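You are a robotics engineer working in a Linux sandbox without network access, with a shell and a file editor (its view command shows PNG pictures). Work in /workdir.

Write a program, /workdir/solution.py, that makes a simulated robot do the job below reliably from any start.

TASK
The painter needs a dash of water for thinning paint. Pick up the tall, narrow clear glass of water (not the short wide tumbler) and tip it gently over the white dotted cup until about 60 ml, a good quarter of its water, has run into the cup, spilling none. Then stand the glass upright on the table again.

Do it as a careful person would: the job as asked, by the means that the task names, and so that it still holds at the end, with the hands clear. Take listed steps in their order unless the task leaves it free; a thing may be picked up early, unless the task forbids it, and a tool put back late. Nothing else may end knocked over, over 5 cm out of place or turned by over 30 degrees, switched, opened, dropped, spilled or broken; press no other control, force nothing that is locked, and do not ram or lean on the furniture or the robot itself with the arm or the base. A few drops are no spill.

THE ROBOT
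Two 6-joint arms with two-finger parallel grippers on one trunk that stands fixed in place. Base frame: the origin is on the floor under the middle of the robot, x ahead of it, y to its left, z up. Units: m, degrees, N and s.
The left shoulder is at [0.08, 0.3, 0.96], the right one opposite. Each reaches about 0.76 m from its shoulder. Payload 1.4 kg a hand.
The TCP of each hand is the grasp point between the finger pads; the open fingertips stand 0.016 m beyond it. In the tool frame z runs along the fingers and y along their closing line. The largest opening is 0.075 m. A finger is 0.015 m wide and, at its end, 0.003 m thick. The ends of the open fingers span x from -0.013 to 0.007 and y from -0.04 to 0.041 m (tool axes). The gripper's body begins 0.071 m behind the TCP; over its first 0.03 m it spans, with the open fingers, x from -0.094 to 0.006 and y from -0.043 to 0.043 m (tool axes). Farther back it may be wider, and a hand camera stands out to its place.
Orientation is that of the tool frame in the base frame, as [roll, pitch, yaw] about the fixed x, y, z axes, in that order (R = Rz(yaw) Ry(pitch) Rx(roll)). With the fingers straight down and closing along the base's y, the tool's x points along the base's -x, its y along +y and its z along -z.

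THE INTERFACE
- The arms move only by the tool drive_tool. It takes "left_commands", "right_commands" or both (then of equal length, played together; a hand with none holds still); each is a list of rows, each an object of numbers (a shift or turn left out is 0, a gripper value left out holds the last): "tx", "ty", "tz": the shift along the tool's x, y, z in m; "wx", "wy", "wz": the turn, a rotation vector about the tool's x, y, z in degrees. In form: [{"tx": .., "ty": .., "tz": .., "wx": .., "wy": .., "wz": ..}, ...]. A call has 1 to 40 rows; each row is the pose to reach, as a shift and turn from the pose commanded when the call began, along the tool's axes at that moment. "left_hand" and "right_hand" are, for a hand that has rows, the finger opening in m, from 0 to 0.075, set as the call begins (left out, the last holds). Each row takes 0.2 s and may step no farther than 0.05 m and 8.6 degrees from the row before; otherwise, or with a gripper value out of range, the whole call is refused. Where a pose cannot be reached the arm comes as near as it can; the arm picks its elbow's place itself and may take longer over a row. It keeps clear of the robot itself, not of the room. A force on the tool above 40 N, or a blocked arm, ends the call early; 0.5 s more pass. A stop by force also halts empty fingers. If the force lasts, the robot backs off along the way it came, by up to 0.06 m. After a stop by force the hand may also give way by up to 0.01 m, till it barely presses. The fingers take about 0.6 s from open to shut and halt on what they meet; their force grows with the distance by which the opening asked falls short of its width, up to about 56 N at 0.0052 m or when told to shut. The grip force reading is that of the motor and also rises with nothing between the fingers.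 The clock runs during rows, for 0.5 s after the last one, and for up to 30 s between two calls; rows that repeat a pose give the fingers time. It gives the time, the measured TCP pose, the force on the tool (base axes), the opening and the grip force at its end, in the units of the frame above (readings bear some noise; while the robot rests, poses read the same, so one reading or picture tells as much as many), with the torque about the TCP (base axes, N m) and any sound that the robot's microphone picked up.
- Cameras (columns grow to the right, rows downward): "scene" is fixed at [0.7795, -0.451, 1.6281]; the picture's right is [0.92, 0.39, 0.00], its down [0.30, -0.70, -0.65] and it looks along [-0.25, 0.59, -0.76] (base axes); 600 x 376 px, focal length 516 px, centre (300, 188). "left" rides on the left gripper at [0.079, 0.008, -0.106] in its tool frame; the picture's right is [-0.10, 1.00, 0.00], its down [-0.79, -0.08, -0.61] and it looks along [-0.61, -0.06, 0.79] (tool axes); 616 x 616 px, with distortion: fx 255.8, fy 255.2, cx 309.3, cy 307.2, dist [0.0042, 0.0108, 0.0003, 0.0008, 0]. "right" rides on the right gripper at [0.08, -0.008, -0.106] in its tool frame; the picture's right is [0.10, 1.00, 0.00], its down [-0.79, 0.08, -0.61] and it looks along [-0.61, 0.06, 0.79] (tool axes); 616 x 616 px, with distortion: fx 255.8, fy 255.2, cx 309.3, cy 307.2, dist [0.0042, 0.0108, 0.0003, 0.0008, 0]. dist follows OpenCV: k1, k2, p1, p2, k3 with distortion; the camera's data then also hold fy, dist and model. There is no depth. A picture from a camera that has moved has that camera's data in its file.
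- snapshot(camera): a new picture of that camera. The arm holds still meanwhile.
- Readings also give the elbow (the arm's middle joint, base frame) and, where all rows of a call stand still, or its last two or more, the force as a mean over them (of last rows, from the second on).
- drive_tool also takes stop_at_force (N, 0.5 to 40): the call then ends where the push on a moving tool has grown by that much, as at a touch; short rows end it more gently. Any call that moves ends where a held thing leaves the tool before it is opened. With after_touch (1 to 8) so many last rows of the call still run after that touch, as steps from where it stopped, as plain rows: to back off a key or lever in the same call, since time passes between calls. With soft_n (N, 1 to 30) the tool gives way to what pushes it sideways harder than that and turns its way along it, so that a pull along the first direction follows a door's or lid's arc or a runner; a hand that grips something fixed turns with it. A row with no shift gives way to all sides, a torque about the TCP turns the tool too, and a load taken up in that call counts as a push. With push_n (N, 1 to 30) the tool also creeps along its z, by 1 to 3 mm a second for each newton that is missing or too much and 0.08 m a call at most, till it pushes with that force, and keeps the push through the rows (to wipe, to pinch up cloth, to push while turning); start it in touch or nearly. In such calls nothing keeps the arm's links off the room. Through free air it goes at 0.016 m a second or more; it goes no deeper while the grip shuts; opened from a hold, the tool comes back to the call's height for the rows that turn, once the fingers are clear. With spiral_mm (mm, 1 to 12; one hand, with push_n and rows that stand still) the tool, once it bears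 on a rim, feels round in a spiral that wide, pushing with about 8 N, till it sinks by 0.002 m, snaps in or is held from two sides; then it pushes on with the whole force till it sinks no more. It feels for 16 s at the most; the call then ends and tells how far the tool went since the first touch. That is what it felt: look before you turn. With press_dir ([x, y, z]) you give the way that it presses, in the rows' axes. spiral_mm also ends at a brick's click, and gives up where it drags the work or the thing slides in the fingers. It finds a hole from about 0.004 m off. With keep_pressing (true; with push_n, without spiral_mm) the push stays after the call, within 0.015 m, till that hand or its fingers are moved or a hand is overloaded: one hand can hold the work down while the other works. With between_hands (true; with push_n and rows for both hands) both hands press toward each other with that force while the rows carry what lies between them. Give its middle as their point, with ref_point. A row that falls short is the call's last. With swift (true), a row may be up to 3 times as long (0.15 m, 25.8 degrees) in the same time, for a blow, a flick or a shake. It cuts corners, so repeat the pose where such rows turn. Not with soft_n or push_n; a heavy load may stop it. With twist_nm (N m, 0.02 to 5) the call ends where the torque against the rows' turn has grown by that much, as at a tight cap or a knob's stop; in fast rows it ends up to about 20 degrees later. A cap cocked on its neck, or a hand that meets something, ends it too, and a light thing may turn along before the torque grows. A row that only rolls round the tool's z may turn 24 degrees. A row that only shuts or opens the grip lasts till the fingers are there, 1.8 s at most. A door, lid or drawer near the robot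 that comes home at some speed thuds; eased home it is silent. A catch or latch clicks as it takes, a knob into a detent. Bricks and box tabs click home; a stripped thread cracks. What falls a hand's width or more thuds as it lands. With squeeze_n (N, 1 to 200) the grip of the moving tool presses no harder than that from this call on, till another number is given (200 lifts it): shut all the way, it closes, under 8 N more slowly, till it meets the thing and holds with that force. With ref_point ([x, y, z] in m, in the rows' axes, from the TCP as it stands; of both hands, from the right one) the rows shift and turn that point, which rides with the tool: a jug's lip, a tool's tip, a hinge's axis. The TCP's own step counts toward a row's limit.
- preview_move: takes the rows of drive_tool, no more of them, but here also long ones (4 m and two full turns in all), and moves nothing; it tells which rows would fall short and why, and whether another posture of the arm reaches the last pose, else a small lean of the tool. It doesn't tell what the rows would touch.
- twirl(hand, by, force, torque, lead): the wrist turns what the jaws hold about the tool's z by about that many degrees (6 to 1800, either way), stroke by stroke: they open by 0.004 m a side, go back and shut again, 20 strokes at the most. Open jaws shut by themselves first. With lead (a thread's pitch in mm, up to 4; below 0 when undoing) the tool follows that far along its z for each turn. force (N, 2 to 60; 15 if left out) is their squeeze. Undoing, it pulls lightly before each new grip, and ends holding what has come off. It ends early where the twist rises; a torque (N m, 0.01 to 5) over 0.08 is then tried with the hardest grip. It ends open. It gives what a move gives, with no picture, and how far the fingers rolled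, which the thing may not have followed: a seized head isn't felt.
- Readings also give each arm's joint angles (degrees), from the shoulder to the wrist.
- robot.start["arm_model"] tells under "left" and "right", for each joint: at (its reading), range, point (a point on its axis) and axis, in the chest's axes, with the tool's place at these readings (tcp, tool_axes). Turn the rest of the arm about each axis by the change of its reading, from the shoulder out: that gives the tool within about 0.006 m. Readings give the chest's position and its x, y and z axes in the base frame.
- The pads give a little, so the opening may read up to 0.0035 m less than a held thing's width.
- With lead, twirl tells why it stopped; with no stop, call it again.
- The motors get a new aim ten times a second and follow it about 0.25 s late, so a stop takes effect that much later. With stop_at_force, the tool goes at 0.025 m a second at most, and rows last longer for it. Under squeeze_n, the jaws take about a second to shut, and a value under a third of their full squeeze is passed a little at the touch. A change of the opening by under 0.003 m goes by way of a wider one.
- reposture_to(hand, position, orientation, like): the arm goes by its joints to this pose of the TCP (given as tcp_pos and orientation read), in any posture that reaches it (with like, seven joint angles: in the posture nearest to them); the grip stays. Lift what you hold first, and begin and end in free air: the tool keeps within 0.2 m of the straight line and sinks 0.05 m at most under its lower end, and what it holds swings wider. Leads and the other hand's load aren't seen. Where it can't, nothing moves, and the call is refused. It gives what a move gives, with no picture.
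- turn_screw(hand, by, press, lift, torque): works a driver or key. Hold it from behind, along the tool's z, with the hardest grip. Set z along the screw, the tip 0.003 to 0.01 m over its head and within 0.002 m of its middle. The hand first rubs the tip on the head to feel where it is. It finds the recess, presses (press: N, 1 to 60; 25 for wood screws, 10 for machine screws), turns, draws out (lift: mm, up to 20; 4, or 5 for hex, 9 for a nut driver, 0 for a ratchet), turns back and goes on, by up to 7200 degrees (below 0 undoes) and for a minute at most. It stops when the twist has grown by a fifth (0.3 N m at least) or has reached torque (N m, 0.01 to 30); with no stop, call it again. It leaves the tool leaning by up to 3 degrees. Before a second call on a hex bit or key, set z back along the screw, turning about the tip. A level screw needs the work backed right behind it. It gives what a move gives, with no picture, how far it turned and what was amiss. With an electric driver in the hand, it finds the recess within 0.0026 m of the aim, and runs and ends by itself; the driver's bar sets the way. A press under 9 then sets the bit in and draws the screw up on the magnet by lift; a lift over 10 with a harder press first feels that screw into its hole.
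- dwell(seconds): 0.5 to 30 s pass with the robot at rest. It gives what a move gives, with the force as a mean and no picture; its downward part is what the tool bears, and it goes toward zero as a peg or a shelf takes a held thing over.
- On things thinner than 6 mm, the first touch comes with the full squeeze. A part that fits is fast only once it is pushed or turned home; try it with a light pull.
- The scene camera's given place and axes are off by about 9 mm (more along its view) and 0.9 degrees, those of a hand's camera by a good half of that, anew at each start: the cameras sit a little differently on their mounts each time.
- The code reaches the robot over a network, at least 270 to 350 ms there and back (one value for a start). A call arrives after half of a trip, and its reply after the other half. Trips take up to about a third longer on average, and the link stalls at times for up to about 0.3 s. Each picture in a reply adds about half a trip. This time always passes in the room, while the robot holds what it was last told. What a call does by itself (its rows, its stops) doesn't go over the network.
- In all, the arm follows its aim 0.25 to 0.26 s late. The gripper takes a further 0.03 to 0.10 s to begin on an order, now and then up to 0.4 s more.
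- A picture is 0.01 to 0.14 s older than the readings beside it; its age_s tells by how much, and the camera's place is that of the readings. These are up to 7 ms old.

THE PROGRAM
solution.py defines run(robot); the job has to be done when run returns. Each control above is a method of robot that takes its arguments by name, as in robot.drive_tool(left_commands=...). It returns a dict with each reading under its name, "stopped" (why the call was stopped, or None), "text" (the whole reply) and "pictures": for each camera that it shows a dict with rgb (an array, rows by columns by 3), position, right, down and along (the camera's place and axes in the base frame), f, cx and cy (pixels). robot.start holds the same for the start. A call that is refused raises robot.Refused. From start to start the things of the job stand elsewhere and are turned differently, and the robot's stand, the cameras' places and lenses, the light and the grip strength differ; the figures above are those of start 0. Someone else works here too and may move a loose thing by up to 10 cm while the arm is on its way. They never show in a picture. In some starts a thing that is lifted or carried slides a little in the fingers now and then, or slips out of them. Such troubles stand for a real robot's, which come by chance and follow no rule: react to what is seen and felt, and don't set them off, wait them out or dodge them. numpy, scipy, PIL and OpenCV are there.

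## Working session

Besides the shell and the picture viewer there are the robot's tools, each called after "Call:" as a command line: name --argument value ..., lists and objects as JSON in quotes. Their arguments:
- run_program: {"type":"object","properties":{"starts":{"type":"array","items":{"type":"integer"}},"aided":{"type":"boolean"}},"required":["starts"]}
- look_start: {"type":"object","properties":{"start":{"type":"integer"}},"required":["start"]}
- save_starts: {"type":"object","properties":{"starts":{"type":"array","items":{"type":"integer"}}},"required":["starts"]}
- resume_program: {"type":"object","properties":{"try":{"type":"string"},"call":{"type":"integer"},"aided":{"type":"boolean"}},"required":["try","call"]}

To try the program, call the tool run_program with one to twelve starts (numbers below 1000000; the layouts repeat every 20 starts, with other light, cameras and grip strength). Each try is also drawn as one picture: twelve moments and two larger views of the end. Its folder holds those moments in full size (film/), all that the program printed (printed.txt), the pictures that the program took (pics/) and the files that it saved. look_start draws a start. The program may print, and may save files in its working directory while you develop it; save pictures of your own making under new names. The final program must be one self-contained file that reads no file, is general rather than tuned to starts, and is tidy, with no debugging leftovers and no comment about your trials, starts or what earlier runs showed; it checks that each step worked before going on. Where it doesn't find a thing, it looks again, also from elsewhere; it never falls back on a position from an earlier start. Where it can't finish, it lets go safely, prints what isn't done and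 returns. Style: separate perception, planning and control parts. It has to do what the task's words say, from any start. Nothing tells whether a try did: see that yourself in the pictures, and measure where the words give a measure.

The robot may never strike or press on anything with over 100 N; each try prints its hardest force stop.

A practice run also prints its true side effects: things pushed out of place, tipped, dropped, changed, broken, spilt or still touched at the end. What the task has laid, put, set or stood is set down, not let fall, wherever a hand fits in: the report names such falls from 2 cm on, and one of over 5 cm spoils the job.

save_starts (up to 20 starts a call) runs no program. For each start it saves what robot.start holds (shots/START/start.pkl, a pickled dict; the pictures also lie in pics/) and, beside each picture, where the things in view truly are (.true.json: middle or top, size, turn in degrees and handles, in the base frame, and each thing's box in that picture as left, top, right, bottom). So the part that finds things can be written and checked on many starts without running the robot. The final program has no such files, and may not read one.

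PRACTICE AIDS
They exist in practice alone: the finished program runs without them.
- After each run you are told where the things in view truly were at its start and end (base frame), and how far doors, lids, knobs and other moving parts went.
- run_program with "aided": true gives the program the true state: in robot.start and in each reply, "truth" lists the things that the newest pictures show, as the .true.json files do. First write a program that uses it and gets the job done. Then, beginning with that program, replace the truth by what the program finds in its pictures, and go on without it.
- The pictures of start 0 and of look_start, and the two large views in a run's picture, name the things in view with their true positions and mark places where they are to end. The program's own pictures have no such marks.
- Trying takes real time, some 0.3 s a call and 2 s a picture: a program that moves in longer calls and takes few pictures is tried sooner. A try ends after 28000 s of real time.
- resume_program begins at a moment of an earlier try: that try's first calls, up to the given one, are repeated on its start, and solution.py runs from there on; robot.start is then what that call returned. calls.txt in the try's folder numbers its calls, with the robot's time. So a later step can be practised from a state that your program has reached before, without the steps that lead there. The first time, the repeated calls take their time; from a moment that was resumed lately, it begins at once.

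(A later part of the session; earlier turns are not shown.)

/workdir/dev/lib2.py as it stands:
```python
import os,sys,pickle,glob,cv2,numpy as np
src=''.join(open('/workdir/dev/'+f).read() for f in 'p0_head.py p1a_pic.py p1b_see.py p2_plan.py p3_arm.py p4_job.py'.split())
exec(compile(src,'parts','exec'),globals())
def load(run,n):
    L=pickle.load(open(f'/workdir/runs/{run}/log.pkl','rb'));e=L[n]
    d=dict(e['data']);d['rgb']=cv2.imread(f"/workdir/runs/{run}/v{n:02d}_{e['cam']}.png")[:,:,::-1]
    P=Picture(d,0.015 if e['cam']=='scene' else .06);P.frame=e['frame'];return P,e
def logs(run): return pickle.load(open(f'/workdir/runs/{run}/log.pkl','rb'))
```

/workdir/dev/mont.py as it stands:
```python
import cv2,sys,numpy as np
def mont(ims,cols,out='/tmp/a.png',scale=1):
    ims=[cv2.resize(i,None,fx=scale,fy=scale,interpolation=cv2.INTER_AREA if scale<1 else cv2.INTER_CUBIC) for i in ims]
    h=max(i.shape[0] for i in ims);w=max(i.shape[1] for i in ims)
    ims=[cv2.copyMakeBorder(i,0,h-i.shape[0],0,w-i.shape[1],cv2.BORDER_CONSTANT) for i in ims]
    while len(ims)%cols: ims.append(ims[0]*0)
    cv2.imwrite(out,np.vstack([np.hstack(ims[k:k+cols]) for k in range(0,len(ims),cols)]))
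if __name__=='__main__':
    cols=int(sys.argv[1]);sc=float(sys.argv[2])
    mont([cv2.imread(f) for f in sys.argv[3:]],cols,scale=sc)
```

```bash
cd /workdir/dev; cat p4_job.py
```

```text
# --------------------------------------------------- control: the job's steps

class Job:
    """The steps of the job, with what is known of the glass, its water and the cup."""

    # Spreads of a fit: shifts along and turns about the glass's axes (x away from the hand, z up).
    FIRST_SIGHT = (0.018, 0.0, 0.012, 3.0, 3.0, 4.5)
    NEXT_SIGHT = (0.007, 0.0, 0.005, 1.2, 1.2, 2.0)
    IN_HAND = (0.004, 0.002, 0.005, 1.2, 2.0, 0.0)
    TIPPED = (0.0012, 0.0, 0.005, 0.0, 2.5, 0.0)
    SLID = (0.006, 0.002, 0.025, 1.2, 6.0, 0.0)
    LEFT_STANDING = (0.015, 0.002, 0.004, 1.2, 5.0, 0.0)

    AIMING_TILTS = (35.0, 52.0)
    SHORT_ML = 9.0  # a helping that is short by more than this is topped up

    def __init__(self, robot):
        self.robot = robot
        self.arms = {hand: Arm(robot, hand) for hand in ("left", "right")}
        self.arm = None           # the arm that is out at the glass
        self.place = None         # pose of the glass on the table
        self.stands = True        # whether the glass is known to stand there
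        self.grip = None          # pose of the tool in the glass's frame, while the glass is held
        self.grip_sights = 0.0    # how many sights that pose is the mean of
        self.cup = None
        self.shift = np.zeros(3)  # from places in the scene picture to places for the arm
        self.pour, self.tilt = None, 0.0
        self.level, self.first_level = FULL_LEVEL, None
        self.levels_seen = []     # since the last pour
        self.hold_back = 2.0      # degrees by which running water lags behind the tilt

    @property
    def poured(self):
        return 0.0 if self.first_level is None else water_ml(self.first_level) - water_ml(self.level)

    @property
    def weight(self):
        return GLASS_WEIGHT + WATER_WEIGHT * water_ml(self.level)

    # Looking

    def scene(self):
        return table_picture(self.robot.snapshot(camera="scene")["pictures"]["scene"])

    def views(self):
        """Pictures of the table: from the scene camera, then from each hand."""
        yield self.scene()
        for arm in self.arms.values():
            arm.swing_to(pose(turn(Z_AXIS, -10 * arm.side) @ turn(Y_AXIS, 150),
                              (0.44, 0.12 * arm.side, 1.0)))
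            pictures = [self.scene(), arm.look()]
            arm.park()
            yield from pictures

    def survey(self):
        """Find the glass and the cup; gives the glass's foot."""
        for arm in self.arms.values():
            arm.park()
        foot = self.cup = None
        for picture in self.views():
            foot = find_glass(picture, self.level) if foot is None else foot
            self.cup = self.cup or find_cup(picture)
            if foot is not None and self.cup:
                return foot
        raise Halt(f"the {'tall glass' if foot is None else 'dotted cup'} was not found")

    def sight_glass(self, picture, spread):
        """Update the place of the standing glass from the hand's picture."""
        glass, score = fit_glass(picture, self.place, picture.position, spread, self.level)
        rival = best_match_round(picture, self.place[:3, 3], self.level) if score < 0.48 else 0.0
        if score < max(0.26, rival - 0.05):
            raise Halt("the glass does not stand where it was expected")
        self.place = self.arm.straighten(glass)

    def find_in_hand(self, picture):
        """The pose of the glass between the fingers, and whether it was seen there."""
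        expected, pivot = self.held_glass(), self.arm.tool[:3, 3]
        stands = self.arm.propped and not self.tilt
        glass, score = fit_glass(picture, expected, pivot, self.TIPPED if self.tilt else self.IN_HAND)
        if score > 0.45:
            return glass, True
        guesses = [(expected @ pose(position=-0.025 * Z_AXIS), self.SLID, 0.04)]
        if stands:
            guesses.append((self.under_fingers(), self.LEFT_STANDING, -0.04))
        for guess, spread, handicap in guesses:
            other, more = fit_glass(picture, guess, pivot, spread)
            if more > score + handicap:
                glass, score = other, more
        if score > 0.26:
            return glass, True
        return (self.under_fingers() if stands else expected), False

    def sight_grip(self):
        """Update the held glass's seat and its water level; gives the picture and how far it has slid."""
        picture = self.arm.look()
        glass, seen = self.find_in_hand(picture)
        grip = np.linalg.inv(glass) @ self.arm.tool
        if not seen:
            self.grip = grip
            return picture, np.inf
        slid = max(np.linalg.norm(grip[:3, 3] - self.grip[:3, 3]),
                   0.09 * np.linalg.norm(grip[2, :3] - self.grip[2, :3]))
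        worth = 0.1 if self.tilt else 1.0  # a tipped glass shows its outline less clearly
        self.grip_sights = worth + (self.grip_sights if slid < 0.0022 else 0.0)
        self.grip = blend(self.grip, grip, worth / self.grip_sights)
        self.arm.centre = balance_point(self.grip)
        level = None if self.tilt or grip[2, 3] > HIGHEST_GRIP else water_level(picture, glass, self.level)
        if level is not None:
            self.levels_seen.append(level)
            self.level = np.median(self.levels_seen)
        return picture, slid

    def held_glass(self):
        return self.arm.tool @ np.linalg.inv(self.grip)

    def under_hand(self):
        """The place on the table under the held glass."""
        glass = self.held_glass()
        return upright(np.r_[glass[:2, 3], self.place[2, 3]], bearing(glass[:3, 0]))

    def under_fingers(self):
        """The place on the table under the fingertips."""
        tool = self.arm.tool
        return upright(np.r_[tool[:2, 3], self.place[2, 3]], bearing(tool[:3, 2]))

    def in_hand(self):
        return self.grip is not None and 0.055 < self.arm.width < 0.067

    def in_air(self):
        return self.in_hand() and self.held_glass()[2, 3] > self.place[2, 3] + 0.008

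    # Taking the glass

    def approach(self, foot):
        """Bring the open fingers round the glass, looking at it on the way."""
        plan = plan_job({hand: arm.chain for hand, arm in self.arms.items()}, foot, self.cup)
        if plan is None:
            raise Halt("no arm can take the glass and tip it over the cup")
        arm, self.place = self.arms[plan.hand], upright(foot, plan.yaw)
        arm.swing_to(self.place @ FIRST_LOOK)
        scene = self.scene()
        now, cup = find_glass(scene, self.level, least=0.38), find_cup(scene) or self.cup
        if (np.linalg.norm(cup.foot - self.cup.foot) > 0.015
                or now is not None and np.linalg.norm(now - foot) > 0.015):
            raise Halt("the glass or the cup has been moved")
        picture = arm.look()
        arm.calibrate(picture)
        self.arm = arm
        self.sight_glass(picture, self.FIRST_SIGHT)
        for distance in STAND_OFFS:
            for _ in range(4):
                arm.line(self.place @ backed_off(plan.grip, distance))
                self.sight_glass(arm.look(), self.NEXT_SIGHT)
                miss = (np.linalg.inv(self.place) @ arm.tool - backed_off(plan.grip, distance))[:3, 3]
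                if np.all(np.abs(miss) < (0.005, 0.003 + distance ** 2 / 2, 0.005 + distance / 20)):
                    break
        if np.abs(miss).max() > 0.008:
            raise Halt("the fingers did not come round the glass")
        self.shift = self.place[:3, 3] - foot
        self.cup = Cup(cup.foot + self.shift, cup.handle)

    def pick_up(self):
        self.arm.fingers(0.0)
        self.grip = np.linalg.inv(self.place) @ self.arm.tool
        self.grip[1, 3], self.grip_sights = 0.0, 1.0
        self.check_hold()
        self.place = self.under_hand()
        up = raised(self.place, CARRY_HEIGHT)
        hover = plan_hover(self.arm.chain, self.grip, self.place, self.cup)
        way = np.concatenate([[self.place] * 3, between(self.place, up, 0.008, 4.0), [up],
                              between(up, hover, 0.015, 4.0)])
        self.stands = False
        self.arm.run(way @ self.grip, self.weight * np.minimum(np.arange(1, len(way) + 1) / 4, 1))
        self.check_hold()

    def check_hold(self):
        """Make sure that the glass sits well enough for pouring; gives what sight_grip gives."""
        picture, slid = self.sight_grip()
        if not self.in_hand():
            raise Halt("the glass is not in the hand")
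        depth, height, slope = self.grip[0, 3], self.grip[2, 3], self.grip[2, 2]
        if height > HIGHEST_GRIP or abs(depth) > 0.016 or not -0.6 < slope < 0.1:
            raise Halt("the glass has slid in the fingers")
        if np.isinf(slid):
            raise Halt("the glass is not seen in the hand")
        return picture, slid

    # Pouring

    def carry_to(self, glass):
        way = plan_carry(self.arm.chain, self.grip, self.held_glass(), glass, self.cup)
        self.arm.run(way @ self.grip)

    def tilt_through(self, tilts, weights=None):
        self.tilt = max(self.tilt, tilts[-1])
        self.arm.run(self.pour.poses(self.cup, tilts) @ self.grip, weights)
        self.tilt = tilts[-1]

    def tilt_to(self, tilt):
        count = int(np.ceil(abs(tilt - self.tilt) / 3))
        if count:
            self.tilt_through(np.linspace(self.tilt, tilt, count + 1)[1:])

    def follow_cup(self):
        """Look for the cup in the scene picture; tells whether it has been moved."""
        cup = find_cup(self.scene())
        moved = cup is not None and np.linalg.norm(cup.foot + self.shift - self.cup.foot) > 0.02
        if moved:
            self.cup = Cup(cup.foot + self.shift, cup.handle)
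        return moved

    def take_aim(self):
        """Bring the lip over the cup, just short of pouring; False if that has to be planned anew."""
        self.follow_cup()
        self.pour, cost = plan_pour(self.arm.chain, self.grip, self.cup, self.held_glass()[:3, 3])
        if not np.isfinite(cost):
            raise Halt("the cup cannot be reached with this grip")
        self.carry_to(self.pour.poses(self.cup, [0.0])[0])
        if self.check_hold()[1] > 0.008 or self.follow_cup():
            return False
        for tilt in self.AIMING_TILTS:
            self.tilt_to(tilt)
            picture, slid = self.check_hold()
            cup = fit_cup(picture, self.cup)
            if cup is None:
                raise Halt("the cup does not stand where it was expected")
            if slid > 0.008:
                self.tilt_to(0.0)
                return False
            self.cup = cup
        return True

    def tip(self):
        """Tip the glass in one even movement till it can hold no more than is to stay in it."""
        self.first_level = self.first_level or self.level
        left = water_ml(self.first_level) - WANTED_ML
        peak = brim_tilt(left) + self.hold_back
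        rising = np.arange(peak, self.tilt + 0.5, -1.9)[::-1]
        tilts = np.r_[rising, [peak] * 7, np.arange(peak - 3, 40, -3.0)]
        before = self.weight
        self.level, self.levels_seen = level_of(left), []
        weights = np.interp(np.arange(len(tilts)) - len(rising), (-5, 3), (before, self.weight))
        self.tilt_through(tilts, weights)
        self.tilt_to(0.0)
        self.sight_grip()
        # A miss may be by chance, as when the glass has slid: a top-up allows for half of it.
        self.hold_back += min((brim_tilt(left) - brim_tilt(water_ml(self.level))) / 2, 1.5)

    def fill_cup(self):
        for _ in range(5):
            if self.take_aim():
                self.tip()
            if self.poured > WANTED_ML - self.SHORT_ML:
                return
        raise Halt("the cup did not get its water")

    # Standing the glass back

    def lower(self):
        """Carry the glass back, lower it and let the table take its weight."""
        self.tilt_to(0.0)
        self.place = plan_return(self.arm.chain, self.grip, self.place, self.under_hand(), self.cup)
        hover = plan_hover(self.arm.chain, self.grip, self.place, self.cup)
        self.carry_to(hover)
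        self.sight_grip()
        corners = [hover] + [raised(self.place, z) for z in (CARRY_HEIGHT, 0.008, -0.001)]
        way = [glass for start, end, step in zip(corners, corners[1:], (0.015, 0.008, 0.003))
               for glass in between(start, end, step, 4.0)]
        way += way[-1:] * 4
        self.arm.run(way @ self.grip, self.arm.weight * np.minimum(np.arange(len(way))[::-1] / 4, 1))

    def put_down(self):
        """Stand the glass on the table and see that it is down and upright."""
        if self.in_air():
            self.lower()
        for _ in range(4):
            if not self.in_hand():
                return
            self.sight_grip()
            leans = self.held_glass()[2, 2] < np.cos(np.radians(4.0))
            if not (leans or self.in_air() or self.arm.weight and not self.arm.propped):
                return
            self.arm.weight = 0.0
            self.arm.line(raised(self.under_hand(), -0.002) @ self.grip, step=0.004)

    def let_go(self):
        """Open the fingers, draw straight back and see that the glass stands."""
        arm, was_held = self.arm, self.in_hand()
        if was_held:
            self.place = self.under_hand()
        elif self.grip is not None:
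            self.place = self.under_fingers()
        self.grip, self.tilt, arm.weight, arm.bias = None, 0.0, 0.0, np.zeros(6)
        if arm.width < 0.055:  # shut fingers may have slid off the rim and into the glass's mouth
            arm.line(raised(arm.tool, 0.03))
        arm.fingers(0.075)
        hand = np.linalg.inv(self.place) @ arm.tool
        arm.line(self.place @ backed_off(hand, max(hand[0, 3] + STAND_OFFS[0], 0.0)))
        if was_held:
            self.sight_glass(arm.look(), self.FIRST_SIGHT)
            self.stands = True

    def back_away(self):
        self.arm.line(self.place @ FIRST_LOOK, step=0.02)

    def withdraw(self):
        """Leave the glass on the table and the hand clear of it, whatever state the job is in."""
        for step in (self.put_down, self.let_go, self.back_away):
            for _ in range(2):
                try:
                    if self.arm.adrift:
                        self.arm.stay(self.weight if self.in_air() else 0.0)
                    step()
                    break
                except Halt as trouble:
                    print(f"Trouble: {trouble}.")
        self.arm = None
        self.stands = self.stands or find_glass(self.scene(), self.level) is not None

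    def attempt(self):
        try:
            self.approach(self.survey())
            self.stands = True
            self.pick_up()
            self.fill_cup()
        except Halt as trouble:
            print(f"Trouble: {trouble}.")
        if self.arm:
            self.withdraw()


def run(robot):
    job = Job(robot)
    for _ in range(14):
        job.attempt()
        if job.poured > WANTED_ML - 1.5 * job.SHORT_ML:
            break
    else:
        print("Not done: the cup has not got its water.")
    if not job.stands:
        print("Not done: the glass was not seen standing on the table again.")
    print(f"About {job.poured:.0f} ml have left the glass.")
```

```bash
cd /workdir/dev; cat p1a_pic.py p1b_see.py; cat dev_trace.py; cat gaps.sh
```

```text
# ---------------------------------------------------------------- perception

def camera_frame(data):
    return pose(nearest_rotation(np.array([data["right"], data["down"], data["along"]]).T),
                data["position"])


class Picture:
    """A camera picture that projects points and tells how well curves lie on its edges."""

    BINS = 16
    ANY, STEP = range(2)

    def __init__(self, data, doubt=0.015):
        self.doubt = doubt  # by how much (radians) the camera may be turned from its given axes
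        self.frame = camera_frame(data)
        self.focal = np.array([data["f"], data.get("fy", data["f"])])
        self.centre = np.array([data["cx"], data["cy"]])
        self.dist = np.array(data.get("dist", np.zeros(5)))
        self.grey = np.asarray(data["rgb"], np.float32).mean(2)

    def close_up(self, points, scale):
        """Keep only the part that shows these points, enlarged to about this many pixels a metre."""
        pixels = self.project(points)
        left, top = np.maximum(pixels.min(0) - 20, 0).astype(int)
        right, bottom = np.maximum(pixels.max(0) + 20, (left + 40, top + 40)).astype(int)
        zoom = np.clip(scale * np.linalg.norm(points.mean(0) - self.position) / self.focal[0], 1, 3)
        self.grey = cv2.resize(self.grey[top:bottom, left:right], None, fx=zoom, fy=zoom,
                               interpolation=cv2.INTER_CUBIC)
        self.focal, self.centre = zoom * self.focal, zoom * (self.centre - (left, top) + 0.5) - 0.5
        return self

    @cached_property
    def edges(self):
        """For each direction: any edge and a step to lighter, each in -1 to 1."""
        y, x = np.mgrid[-6:7, -6:7].astype(np.float32)
        steps, lines = [], []
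        for angle in np.arange(self.BINS) * np.pi / self.BINS:
            across = x * np.cos(angle) + y * np.sin(angle)
            along = y * np.cos(angle) - x * np.sin(angle)
            bell = np.exp(-across ** 2 / 2.4 - along ** 2 / 10)
            odd, even = across * bell, (1 - across ** 2 / 1.2) * bell
            even -= bell * even.sum() / bell.sum()
            steps.append(cv2.filter2D(self.grey, -1, odd / np.abs(odd).sum()))
            lines.append(cv2.filter2D(self.grey, -1, even / np.abs(even).sum()))
        steps, lines = np.float32(steps), np.float32(lines)
        size = np.hypot(steps, lines)
        strongest = size.max(0)
        scale = cv2.dilate(strongest, np.ones((5, 5))) + 2 * np.median(strongest) + 0.2
        return np.float32([size - np.roll(size, self.BINS // 2, 0), steps]) / np.float32(scale)

    @property
    def position(self):
        return self.frame[:3, 3]

    def project(self, points):
        seen = (points - self.position) @ self.frame[:3, :3]
        flat = seen[..., :2] / np.maximum(seen[..., 2:], 1e-3)
        if self.dist.any():
            k1, k2, p1, p2, k3 = self.dist
            x, y = flat[..., 0], flat[..., 1]
            r = np.minimum(x * x + y * y, 9)
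            flat = flat * (1 + r * (k1 + r * (k2 + r * k3)))[..., None] + np.stack(
                [2 * p1 * x * y + p2 * (r + 2 * x * x), 2 * p2 * x * y + p1 * (r + 2 * y * y)], -1)
        return flat * self.focal + self.centre

    def along(self, curves, kind=ANY):
        """Mean edge strength along curves (..., points, 3); what is out of view counts as 0.

        A STEP counts positive where the picture is lighter on the right of the way.
        """
        pixels = self.project(curves)
        way = np.diff(pixels, axis=-2)
        normal = np.rint(np.arctan2(way[..., 0], -way[..., 1]) * self.BINS / np.pi).astype(int)
        x, y = np.moveaxis(pixels[..., :-1, :] + way / 2, -1, 0)
        rows, columns = self.grey.shape
        inside = (x >= 0) & (x <= columns - 1) & (y >= 0) & (y <= rows - 1)
        values = cv2.remap(self.edges[kind].reshape(-1, columns), np.float32(np.where(inside, x, -9)),
                           np.float32(np.where(inside, y, 0) + normal % self.BINS * rows),
                           cv2.INTER_LINEAR)
        if kind == self.STEP:
            values = values * (1 - 2 * (normal // self.BINS % 2))
        return values.mean(-1)


def climb(score, guess, spread, rounds=12, count=300):
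    """Maximise score(stack of vectors) near a guess by sampling ever closer round the best."""
    random = np.random.default_rng(0)
    best, shape = np.array(guess, float), np.diag(np.array(spread, float) ** 2)
    for _ in range(rounds):
        tries = np.vstack([best, random.multivariate_normal(best, shape, count, method="eigh")])
        values = score(tries)
        elite = tries[np.argsort(-values)[:count // 15]]
        away = elite - elite[0]
        best, shape = elite[0], 0.25 * shape + 0.5 * away.T @ away / len(away)
    return best, values.max()


def search(score, tries, spread, keep=8):
    """The best of the climbs from the most promising tries."""
    values = np.concatenate([score(part) for part in np.array_split(tries, len(tries) // 2000 + 1)])
    results = []
    for _ in range(keep):
        first = tries[np.argmax(values)]
        results.append(climb(score, first, spread))
        values[np.all(np.abs(tries - first) <= spread, axis=1)] = -np.inf
    return max(results, key=lambda result: result[1])


def scatter(spread, count=16000):
    """Random vectors round zero, the narrow ones more often."""
    random = np.random.default_rng(0)
    return random.normal(size=(count, len(spread))) * spread * random.uniform(0.3, 1.2, (count, 1))


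class Body:
    """Placements of a round thing. Angles (radians) run clockwise from the side facing the eye."""

    def __init__(self, feet, axes, eye):
        self.feet, self.axes = feet, unit(np.broadcast_to(axes, feet.shape))
        self.eye_height = ((eye - feet) * self.axes).sum(1, keepdims=True)
        out = eye - feet - self.axes * self.eye_height
        self.eye_range = np.linalg.norm(out, axis=1, keepdims=True)
        self.front = out / self.eye_range
        self.left = np.cross(self.front, self.axes)

    def points(self, radius, height, angle):
        radius, height, angle = (np.atleast_2d(v)[..., None] for v in (radius, height, angle))
        out = np.cos(angle) * self.front[:, None] + np.sin(angle) * self.left[:, None]
        return self.feet[:, None] + height * self.axes[:, None] + radius * out

    def grazing(self, radius, slope=0.0, height=0.0):
        """Angle at which the line of sight grazes a wall of this radius and slope at this height."""
        reach = radius + slope * (self.eye_height - height)
        return np.arccos(np.clip(reach / self.eye_range, -1, 1))

    def front_arc(self, radius, height):
        return self.points(radius, height, self.grazing(radius) * np.linspace(-0.85, 0.85, 21))


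FULL_TURN = np.linspace(-np.pi, np.pi, 41)


def glass_sides(body):
    heights = np.linspace(0.004, GLASS_HEIGHT - 0.004, 33)
    angle = body.grazing(GLASS_FOOT_RADIUS, (GLASS_RIM_RADIUS - GLASS_FOOT_RADIUS) / GLASS_HEIGHT)
    return (body.points(glass_radius(heights), heights, angle),
            body.points(glass_radius(heights), heights, -angle)[:, ::-1])


def glass_rim(body):
    return body.points(GLASS_RIM_RADIUS - GLASS_WALL / 2, GLASS_HEIGHT - 0.0005, FULL_TURN)


def glass_from_above(picture, body, level):
    """How well placements of the filled glass match a picture taken from well above it."""
    sides = sum(picture.along(side) + picture.along(side, Picture.STEP) for side in glass_sides(body))
    surface = body.points(inner_radius(level), level, np.linspace(2.0, 2 * np.pi - 2.0, 15))
    return (sides / 2 + 2 * picture.along(glass_rim(body)) + picture.along(surface, Picture.STEP)
            + picture.along(body.front_arc(inner_radius(GLASS_BASE), GLASS_BASE), Picture.STEP)) / 6


def glass_from_near(picture, body, level):
    """How well placements of the glass match a picture from the hand (level None: not known)."""
    foot = body.front_arc(GLASS_FOOT_RADIUS, 0.0004)
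    bottom = body.front_arc(inner_radius(GLASS_BASE), GLASS_BASE)
    total = (sum(picture.along(side) for side in glass_sides(body))
             + 1.2 * picture.along(glass_rim(body))
             + 0.5 * (picture.along(foot) + picture.along(foot, Picture.STEP))
             + 0.3 * (picture.along(bottom) + picture.along(bottom, Picture.STEP))
             - 0.5 * picture.along(body.front_arc(GLASS_FOOT_RADIUS, -0.007)))
    if level is None:
        return total / 4.8
    return (total + 0.6 * picture.along(body.front_arc(inner_radius(level), level))) / 5.4


def cup_match(picture, body, handles=None):
    """How well placements of the cup, with these bearings of its handle, match a picture.

    The cup is light with a dark rim; it is a rounded square with the handle on a corner.
    """
    corner = 0.0 if handles is None else np.radians(bearing(body.front) - handles)[:, None]
    bulge = 0.0 if handles is None else 0.033

    def wall(radius, height, angle):
        return body.points(radius * (1 + bulge * np.cos(4 * (angle - corner))), height, angle)

    heights = np.linspace(0.010, 0.068, 13)
    radii = np.polyval(CUP_PROFILE, heights)
    grazing = body.grazing(radii, np.polyval(np.polyder(CUP_PROFILE), heights), heights)
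    curves = [(2.0, wall(0.0452, 0.0739, FULL_TURN)),
              (1.0, wall(0.0487, 0.0722, body.grazing(0.0487) * np.linspace(0.9, -0.9, 21))),
              (0.5, wall(radii, heights, grazing)), (0.5, wall(radii, heights, -grazing)[:, ::-1])]
    if handles is not None:
        bend = np.linspace(-1.7, 1.7, 15)
        loop = body.points(0.0584 + 0.02 * np.cos(bend), 0.046 + 0.02 * np.sin(bend), corner)
        aside = 0.0058 * unit(np.cross(np.gradient(loop, axis=1), loop - picture.position))
        curves += [(0.3, loop + aside), (0.3, (loop - aside)[:, ::-1])]
    return sum(weight * picture.along(curve, Picture.STEP) for weight, curve in curves) / 4.3


def table_places():
    """A fine grid on the part of the table that the arms can reach (x, y, z and no lean)."""
    x, y = np.mgrid[0.36:0.90:0.003, -0.45:0.45:0.003]
    return np.column_stack([x.ravel(), y.ravel(), np.tile((TABLE_Z, 0.0, 0.0), (x.size, 1))])


def table_picture(data):
    """The scene camera's picture of that part of the table, at a scale that suits the edge filters."""
    feet = table_places()[::7, :3]
    return Picture(data).close_up(np.vstack([feet, feet + GLASS_HEIGHT * Z_AXIS]), 750.0)


def standing(picture, tries):
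    """Bodies for rows of x, y, z and two leans, with what each costs for being unlikely."""
    axes = np.column_stack([tries[:, 3:5], np.ones(len(tries))])
    oddness = np.column_stack([(tries[:, 2] - TABLE_Z) / 0.35, tries[:, 3:5]]) / picture.doubt
    feet = tries[:, :3] + GLASS_HEIGHT / 2 * (Z_AXIS - unit(axes))
    return Body(feet, axes, picture.position), 0.01 * (oddness ** 2).sum(1)


def find_glass(picture, level, least=0.33):
    """The foot of the tall glass anywhere on the table, or None if nothing scores that well."""
    def score(tries):
        body, cost = standing(picture, tries)
        return glass_from_above(picture, body, level) - cost

    spread = np.r_[0.004, 0.004, np.array([0.15, 0.5, 0.5]) * picture.doubt]
    best, value = search(score, table_places(), spread)
    return np.r_[best[:2], TABLE_Z] if value > least else None


def find_cup(picture):
    """The cup anywhere on the table, or None."""
    def score(tries):
        body, cost = standing(picture, tries)
        return cup_match(picture, body, tries[:, 5] if tries.shape[1] > 5 else None) - cost

    spread = np.r_[0.004, 0.004, np.array([0.15, 0.5, 0.5]) * picture.doubt]
    place, _ = search(score, table_places(), spread)
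    tries = np.array([(*place, handle) for handle in np.arange(0.0, 360, 5)])
    best, value = search(score, tries, np.r_[spread / 2, 12.0])
    return Cup(np.r_[best[:2], TABLE_Z], best[5]) if value > 0.39 else None


def refit(score, expected, pivot, spread):
    """The pose near an expected one that scores best, and its score.

    It shifts along and turns about the expected pose's axes, at the pivot, by about the spread.
    """
    hinge = pose(expected[:3, :3], pivot)
    spread = np.array(spread, float)

    def placed(tries):
        moves = pose(Rotation.from_rotvec(tries[:, 3:], degrees=True).as_matrix(), tries[:, :3])
        return hinge @ moves @ np.linalg.inv(hinge) @ expected

    def likely(tries):
        return score(placed(tries)) - 0.004 * ((tries / np.maximum(spread, 1e-9)) ** 2).sum(1)

    best, _ = search(likely, scatter(spread), np.minimum(spread / 2, (0.003,) * 3 + (0.8,) * 3))
    found = placed(best[None])
    return found[0], score(found)[0]


def fit_glass(picture, expected, pivot, spread, level=None):
    """The glass's pose near an expected one, and the score of the match."""
    def score(poses):
        return glass_from_near(picture, Body(poses[:, :3, 3], poses[:, :3, 2], picture.position), level)

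    found, value = refit(score, expected, pivot, spread)
    side = unit(np.cross(found[:3, 2], expected[:3, 0]))
    return pose(np.column_stack([np.cross(side, found[:3, 2]), side, found[:3, 2]]), found[:3, 3]), value


def best_match_round(picture, foot, level):
    """The score of the best match of the standing glass within a hand's width of this foot."""
    def score(tries):
        axes = np.column_stack([tries[:, 3:], np.ones(len(tries))])
        return glass_from_near(picture, Body(foot + tries[:, :3], axes, picture.position), level)

    x, y = np.mgrid[-0.11:0.11:0.002, -0.11:0.11:0.002]
    tries = np.column_stack([x.ravel(), y.ravel(), np.zeros((x.size, 3))])
    return search(score, tries, (0.004, 0.004, 0.003, 0.015, 0.015))[1]


def fit_cup(picture, cup):
    """The cup near where it is expected, seen from the hand, or None."""
    def score(poses):
        body = Body(poses[:, :3, 3], poses[:, :3, 2], picture.position)
        return cup_match(picture, body, bearing(poses[:, :3, 0]))

    found, value = refit(score, upright(cup.foot, cup.handle), cup.foot + CUP_HEIGHT * Z_AXIS,
                         (0.011, 0.011, 0.005, 0.7, 0.7, 4.0))
    rim = carry(found, CUP_HEIGHT * Z_AXIS[None])[0]
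    return Cup(rim - CUP_HEIGHT * Z_AXIS, bearing(found[:3, 0])) if value > 0.33 else None


def surface_edges(body, levels, slopes):
    """The near edge of the water's surface, and its far edge as it appears through the water."""
    radius = inner_radius(levels)
    angle = body.grazing(GLASS_FOOT_RADIUS) * np.linspace(-0.85, 0.85, 41)

    def surface(at):
        return levels + radius * (slopes[:, :1] * np.cos(at) + slopes[:, 1:] * np.sin(at))

    way = np.hypot(body.eye_range - radius * np.cos(angle), radius * np.sin(angle))
    bent = np.arcsin(body.eye_range * np.sin(angle) / way / WATER_INDEX)
    far = seen = surface(angle + np.pi - 2 * bent)
    for _ in range(3):
        rising = np.arcsin(np.sin(np.arctan2(seen - body.eye_height, way)) / WATER_INDEX)
        seen = far - 2 * radius * np.cos(bent) * np.tan(rising)
    return body.points(radius, surface(angle), angle), body.points(radius, seen + 0.0006, angle)


def water_level(picture, glass, expected):
    """Height of the water in a glass that is about upright and seen from below that height, or None."""
    body = Body(glass[None, :3, 3], glass[:3, 2], picture.position)
    slope = -np.array([body.front[0, 2], body.left[0, 2]]) / glass[2, 2]
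    margin = 0.0035 * glass[:3, 2]

    def score(tries):
        near, far = surface_edges(body, tries[:, :1], slope + tries[:, 1:])
        apart = np.linalg.norm(picture.project(near) - picture.project(far), axis=2).max(1)
        distinct = np.clip(apart / 4 - 0.3, 0, 1)  # seen edge-on, the two are one edge
        behind = picture.along(far) - 0.4 * picture.along(far, Picture.STEP)
        edges = picture.along(near) + distinct * behind
        clutter = picture.along(near + margin) + picture.along(far - margin)
        return ((edges - 0.7 * clutter) / 2.4 - 0.01 * ((tries[:, 1:] / 0.012) ** 2).sum(1)
                - 0.1 * np.minimum(((tries[:, 0] - expected) / 0.01) ** 2, 1))

    levels = np.arange(expected - 0.012, FULL_LEVEL + 0.009, 0.0003)
    best, value = search(score, np.outer(levels, X_AXIS), (0.001, 0.01, 0.01), keep=5)
    return best[0] if value > 0.28 else None


# Outline of the open finger on the +y side, in the tool frame.
FINGER = np.array([(0.0035, 0.0583, -0.0405), (0.0035, 0.0452, -0.0081), (0.0035, 0.0404, 0.0187),
                   (0.0004, 0.0375, 0.0177), (-0.0158, 0.0375, 0.0067), (-0.0403, 0.0375, -0.031)])


def mount_error(picture, tool):
    """How far the hand's camera sits from its given place (tool frame), told by the open fingers."""
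    outline = np.vstack([np.linspace(a, b, 12, endpoint=False) for a, b in zip(FINGER, FINGER[1:])])

    def score(errors):
        return sum(picture.along(carry(tool, finger - errors[:, None]), Picture.STEP)
                   for finger in (outline, outline[::-1] * (1, -1, 1))) / 2

    error, value = search(score, scatter((0.005,) * 3, 6000), (0.0015,) * 3, keep=4)
    return error if value > 0.4 else None




# ---- development tracing
import pickle,time
_LOG=[];_F=open('trace.txt','w');_LAST={};_JOB=[]
def _p(*a): print(*a,file=_F,flush=True)
def _r(v,k=1000): return ','.join(map(str,np.round(np.asarray(v)*k).astype(int)))
_search=search
def search(*a,**k):
    r=_search(*a,**k);_LAST['v']=float(r[1]);return r
def _wrapf(name,fmt):
    f=globals()[name]
    def g(*a,**k):
        r=f(*a,**k);_p('   ',name,f"{_LAST.get('v',0):.2f}",fmt(r,a) if r is not None else None);return r
    globals()[name]=g
_wrapf('find_glass',lambda r,a:_r(r));_wrapf('find_cup',lambda r,a:_r(r.foot)+f' h{r.handle:.0f}')
_wrapf('fit_cup',lambda r,a:'d '+_r(r.foot-a[1].foot));_wrapf('water_level',lambda r,a:f'{r*1000:.1f}');_wrapf('mount_error',lambda r,a:_r(r))
_wrapf('fit_glass',lambda r,a:f"s{r[1]:.2f} d {_r((np.linalg.inv(a[1])@r[0])[:3]@(0,0,.08,1)-(0,0,.08))} lean {np.degrees((np.linalg.inv(a[1])@r[0])[:2,2]).round(1)} tilt {np.degrees(np.arccos(min(1,r[0][2,2]))):.1f} foot {_r(r[0][:3,3])}")
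_pp=plan_pour
_wrapf('plan_job',lambda r,a:f'{r.hand} h{r.grip[2,3]} yaw {r.yaw:.0f} cost {r.cost:.1f}')
def _wrapm(cls,name):
    f=getattr(cls,name)
    def g(self,*a,**k):
        if cls is Job: _JOB[:]=[self]
        _p(name,*[round(x,1) for x in a if isinstance(x,float)]);return f(self,*a,**k)
    setattr(cls,name,g)
_tip=Job.tip
def _t(self): _p('POUR',round(self.pour.direction),self.pour.spin,self.pour.rise,'q',self.arm.q.round().astype(int).tolist());return _tip(self)
Job.tip=_t
for n in 'survey approach pick_up take_aim tilt_to tip put_down lower let_go carry_to back_away'.split(): _wrapm(Job,n)
_fol=Arm._follow
def _follow(self,path,weights):
    try: _fol(self,path,weights)
    finally:
        T=self.chain.forward(path[-1:])[0][0]
        _p('  move',len(path),'t',self.reply['clock'],'W',round(self.weight,1),'gap',_r([np.linalg.norm(self.command[:3,3]-self.reading[:3,3])]),'ang',round(np.linalg.norm(rotvec(self.command[:3,:3]@self.reading[:3,:3].T)),1),'sag',round(np.linalg.norm(self.chain.droop(self.q[None],self.weight,self.centre)[0]),1),'err',_r(self.tool[:3,3]-T[:3,3]),'dq',_r(self.q-path[-1],10),'w',self.width,self.reply['stopped'] or '',_tilts(self),self.reply.get('sound') or '')
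def _true_tilt(v):
    e=v['foot_top_z'][1]-v['foot_top_z'][0]
    ts=np.arange(v['tilt']-.6,v['tilt']+.6,.05);ex=.15*np.cos(np.radians(ts))+(.0297+.0316)*np.sin(np.radians(ts))
    return ts[np.argmin(np.abs(ex-e))]
def _tilts(arm):
    J=_JOB[0]
    if J.grip is None or arm.weight==0 or J.held_glass()[2,2]>.9: return ''
    t=[x for x in arm.reply.get('truth') or [] if x['name']=='tall glass']
    return f'TILT want {J.tilt:.1f} est {np.degrees(np.arccos(J.held_glass()[2,2])):.1f} '+(f"true {t[0]['tilt']}" if t else '')
Arm._follow=_follow
def _save(cam,P,rgb,arm=None):
    n=len(_LOG);J=_JOB[0]
    _LOG.append(dict(n=n,cam=cam,data={k:v for k,v in rgb.items() if k!='rgb'},frame=P.frame,tool=arm and arm.tool,q=arm and arm.q,grip=J.grip,place=J.place,level=J.level,tilt=J.tilt,cup=J.cup and (J.cup.foot,J.cup.handle),truth=_LAST.get('truth')))
    cv2.imwrite(f'v{n:02d}_{cam}.png',rgb['rgb'][:,:,::-1]);pickle.dump(_LOG,open('log.pkl','wb'))
    t=_LAST.get('truth') or {}
    _p('  pic',n,cam,'off '+_r(arm.offset,10) if arm else '',*[f"{k[:4]} {_r(v['centre'])} {v['tilt']}" for k,v in t.items()])
class _Robot:
    def __init__(s,r): s.r=r
    def __getattr__(s,n): return getattr(s.r,n)
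    def snapshot(s,camera):
        r=s.r.snapshot(camera=camera);_LAST['pic']=r['pictures'][camera]
        _LAST['truth']={x['name']:x for x in r.get('truth') or [] if x['name'] in('tall glass','dotted coffee cup')};return r
_look=Arm.look;_scene=Job.scene
def _l(self): P=_look(self);_save(self.hand,P,_LAST['pic'],self);return P
def _s(self): P=_scene(self);_save('scene',P,_LAST['pic']);return P
Arm.look=_l;Job.scene=_s
_run=run
def run(robot): _run(_Robot(robot))

_print=print
def print(*a,**k):
    _print(*a,**k)
    if 'file' not in k: _print('PRINT',*a,file=_F,flush=True)
#!/bin/sh
# usage: gaps.sh runs/NNN_*
for d in "$@"; do echo "== $d"; grep -E "^  move" $d/trace.txt | awk '$6+0>0 {printf "%s/%s(%s) ", $10,$12,$14} END {print ""}'; grep -E "PRINT" $d/trace.txt | cut -c1-150; done
```

```bash
cd /workdir/runs; ls 038_start2002 038_start2002/pics 038_start2002/film; cat 038_start2002/printed.txt; cat 038_start2002/calls.txt | cut -c1-200
```

```text
038_start2002:
calls.txt
film
film.png
pics
printed.txt
solution.py

038_start2002/film:
00_0s.png
01_13s.png
02_19s.png
03_34s.png
04_49s.png
05_60s.png
06_85s.png
07_93s.png
08_100s.png
09_113s.png
10_136s.png
11_154s.png

038_start2002/pics:
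000_left.json
000_left.png
000_right.json
000_right.png
000_scene.json
000_scene.png
003_scene.json
003_scene.png
006_scene.json
006_scene.png
007_left.json
007_left.png
011_left.json
011_left.png
013_left.json
013_left.png
016_left.json
016_left.png
018_left.json
018_left.png
021_left.json
021_left.png
022_scene.json
022_scene.png
025_left.json
025_left.png
026_scene.json
026_scene.png
029_left.json
029_left.png
032_left.json
032_left.png
036_left.json
036_left.png
038_scene.json
038_scene.png
040_left.json
040_left.png
042_scene.json
042_scene.png
045_left.json
045_left.png
048_left.json
048_left.png
052_left.json
052_left.png
055_left.json
055_left.png
057_left.json
057_left.png
061_left.json
061_left.png
About 69 ml have left the glass.
1 1.3 s reposture_to
2 2.7 s reposture_to
3 3.1 s snapshot
4 13.4 s drive_tool
5 13.8 s snapshot
6 19.2 s snapshot
7 24.5 s drive_tool
8 24.8 s snapshot
9 29.0 s drive_tool
10 29.4 s snapshot
11 34.1 s drive_tool
12 34.4 s snapshot
13 38.4 s drive_tool
14 38.7 s snapshot
15 45.6 s drive_tool
16 45.9 s snapshot
17 48.9 s snapshot
18 56.7 s drive_tool
19 57.1 s snapshot
20 59.9 s snapshot
21 66.6 s drive_tool
22 67.0 s snapshot
23 73.1 s drive_tool
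24 73.5 s snapshot
25 84.6 s drive_tool
26 89.5 s drive_tool
27 89.9 s snapshot
28 92.7 s snapshot
29 97.5 s drive_tool
30 97.9 s snapshot
31 100.4 s snapshot
32 107.1 s drive_tool
33 107.4 s snapshot
34 113.4 s drive_tool
35 113.8 s snapshot
36 124.0 s drive_tool
37 129.1 s drive_tool
38 129.5 s snapshot
39 136.3 s drive_tool
40 136.7 s snapshot
41 142.1 s drive_tool
42 142.4 s snapshot
43 146.5 s drive_tool
44 149.3 s drive_tool
45 149.6 s snapshot
46 153.6 s drive_tool
```

View /workdir/runs/038_start2002/film.png

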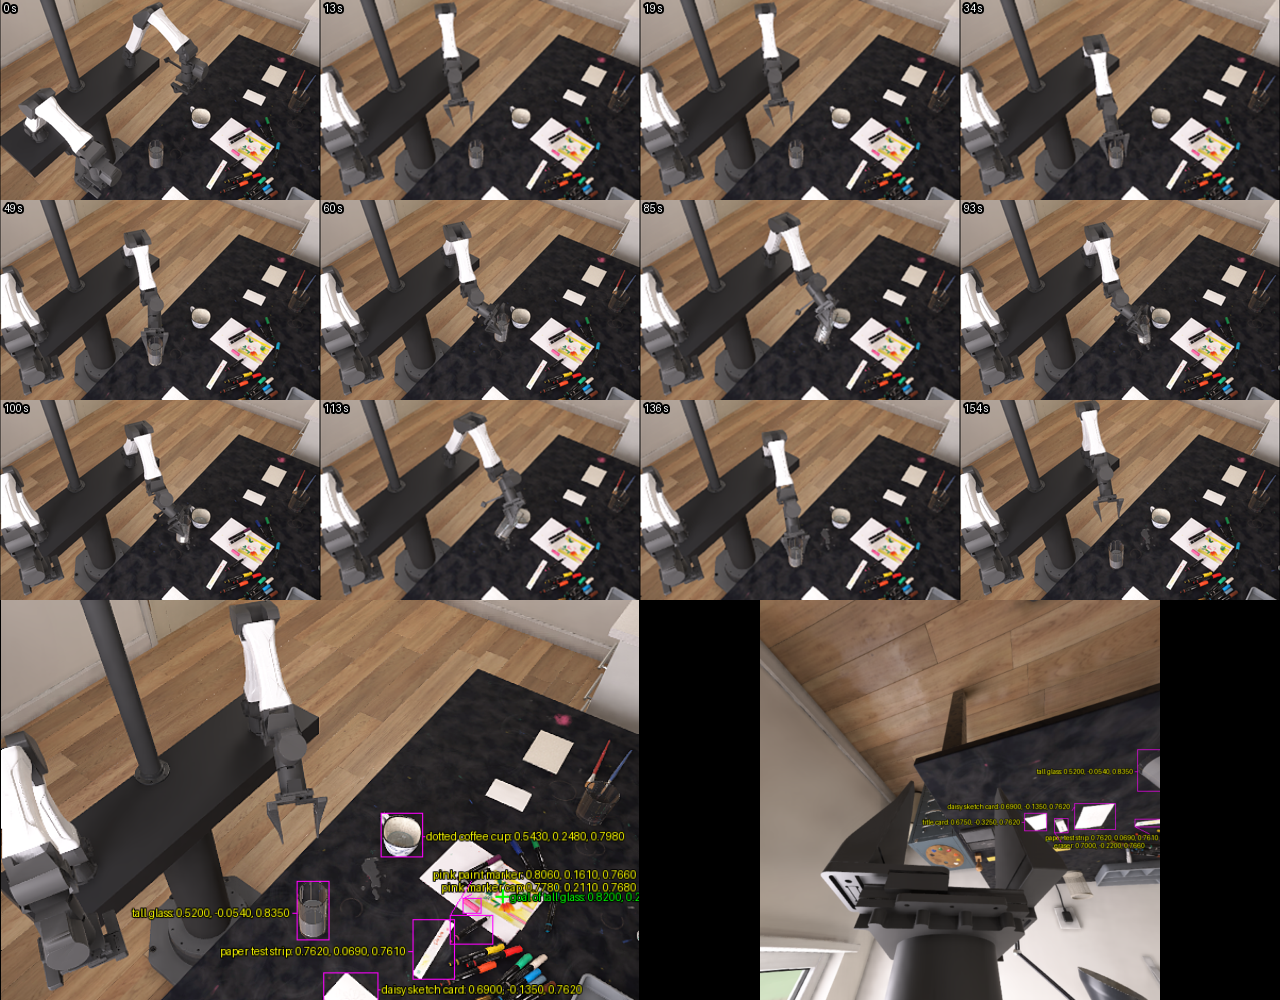

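```bash
cd /workdir/dev; cat seq.py; cat pud.py; cat verify.py; python seq.py ../runs/038_start2002 025_left 029_left 032_left 036_left 040_left 045_left 048_left 052_left
```

```text
# usage: seq.py run name... : hand pictures, turned upright, side by side
import sys,cv2,numpy as np
from mont import mont
r=sys.argv[1];ims=[]
for n in sys.argv[2:]:
    im=cv2.imread(f'{r}/pics/{n}.png')
    if 'scene' not in n: im=cv2.rotate(im,cv2.ROTATE_180)[120:616,100:516]
    im=cv2.resize(im,(320,380),interpolation=cv2.INTER_AREA).copy()
    cv2.putText(im,n,(3,14),0,.5,(0,255,255));ims.append(im)
mont(ims,4)
# the table round the cup as the hand saw it at the end (last two hand pictures), brightened
import sys,glob,os,json,cv2,numpy as np
from mont import mont
ims=[]
for r in sys.argv[1:]:
    r=r.rstrip('/');hands=[f for f in sorted(glob.glob(r+'/pics/*.png')) if 'scene' not in f and '/000_' not in f]
    tipped=[i for i,f in enumerate(hands) if abs(json.load(open(f[:-4]+'.json'))['right'][2])>.4]
    for f in (hands[tipped[-1]+1],hands[-1])[:int(os.environ.get("N",2))]:
        im=cv2.rotate(cv2.imread(f),cv2.ROTATE_180)[370:616,60:556];im=np.uint8(255*(im/255.)**.6)
        im=cv2.resize(im,(400,198),interpolation=cv2.INTER_AREA).copy();cv2.putText(im,os.path.basename(r)+' '+os.path.basename(f)[:3],(3,14),0,.45,(0,255,255));ims.append(im)
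mont(ims,4)
# usage: verify.py run...  : glass before and after (first / last in-hand picture, and the released one), with a mm scale
exec(open('/workdir/dev/lib2.py').read())
from mont import mont
import json,re
from multiprocessing import Pool
def pic(f):
    d=json.load(open(f[:-4]+'.json'));d['rgb']=cv2.imread(f)[:,:,::-1];return Picture(d,.06)
def mount(hand):
    s=1 if hand=='left' else -1
    return pose(nearest_rotation(np.array([(-.1*s,1,0),(-.79,-.08*s,-.61),(-.61,-.06*s,.79)]).T),(.079,.008*s,-.106))
def find(f,back):
    P=pic(f);tool=P.frame@np.linalg.inv(mount('left' if 'left' in f else 'right'));best=(None,-1)
    for g in GRIPS:
        e=tool@np.linalg.inv(backed_off(g,back))
        r=fit_glass(P,e,P.position if back else tool[:3,3],(.012,.004,.012,2.5,3,3 if back else 0))
        if r[1]>best[1]: best=r
    r=fit_glass(P,best[0],P.position,(.002,.001,.002,.6,.6,.6))
    return P,r[0],r[1]
def crop(f,back,guess,label,size=320):
    P,G,s=find(f,back);lv=water_level(P,G,guess)
    im=cv2.imread(f);b=Body(G[None,:3,3],G[:3,2],P.position)
    pts=P.project(np.vstack([b.points(.034,h,FULL_TURN)[0] for h in (.045,.115)]))
    c=(pts.min(0)+pts.max(0))/2;r=(pts.max(0)-pts.min(0)).max()/2*1.05;k=size/(2*r)
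    M=np.array([[-k,0,size/2+k*c[0]],[0,-k,size/2+k*c[1]]])
    o=cv2.warpAffine(im,M,(size,size),flags=cv2.INTER_CUBIC)
    for h in range(60,101,5):
        p=P.project(b.front_arc(inner_radius(h/1e3),h/1e3))[0]@M[:,:2].T+M[:,2]
        for q in (p[0],p[-1],p[10]): cv2.circle(o,tuple(np.int32(q)),1,(0,0,255),-1)
        if h%10==0: cv2.putText(o,str(h),tuple(np.int32(p[0]+(4,0))),0,.35,(0,0,255))
    cv2.putText(o,f'{label} {os.path.basename(f)[:3]} '+(f'{lv*1e3:.1f}' if lv else '-'),(2,14),0,.5,(0,255,0),2)
    return o,lv,s
def one(r):
    r=r.rstrip('/');fs=sorted(f for f in glob.glob(r+'/pics/*.png'));hands=[f for f in fs if 'scene' not in f and '/000_' not in f]
    # tipped pictures: the camera's right axis is far from level
    tipped=[i for i,f in enumerate(hands) if abs(json.load(open(f[:-4]+'.json'))['right'][2])>.4]
    first=hands[tipped[0]-1];lab=r.split('start')[-1]
    a=crop(first,0,.0966,lab);h=crop(hands[-2],0,.075,lab);b=crop(hands[-1],.10,.075,lab)
    ml=water_ml(a[1])-water_ml(b[1]) if a[1] and b[1] else np.nan
    print(lab,f'before {a[1] or 0:.4f} after {b[1] or 0:.4f} -> {ml:.0f} ml; in hand {h[1] or 0:.4f} (fits {a[2]:.2f} {b[2]:.2f} {h[2]:.2f});',open(r+'/printed.txt').read().replace('\n',' '),flush=True)
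    return [a[0],b[0]]
if __name__=='__main__':
    with Pool(2) as p: ims=sum(p.map(one,sys.argv[1:]),[])
    mont(ims,4)
```

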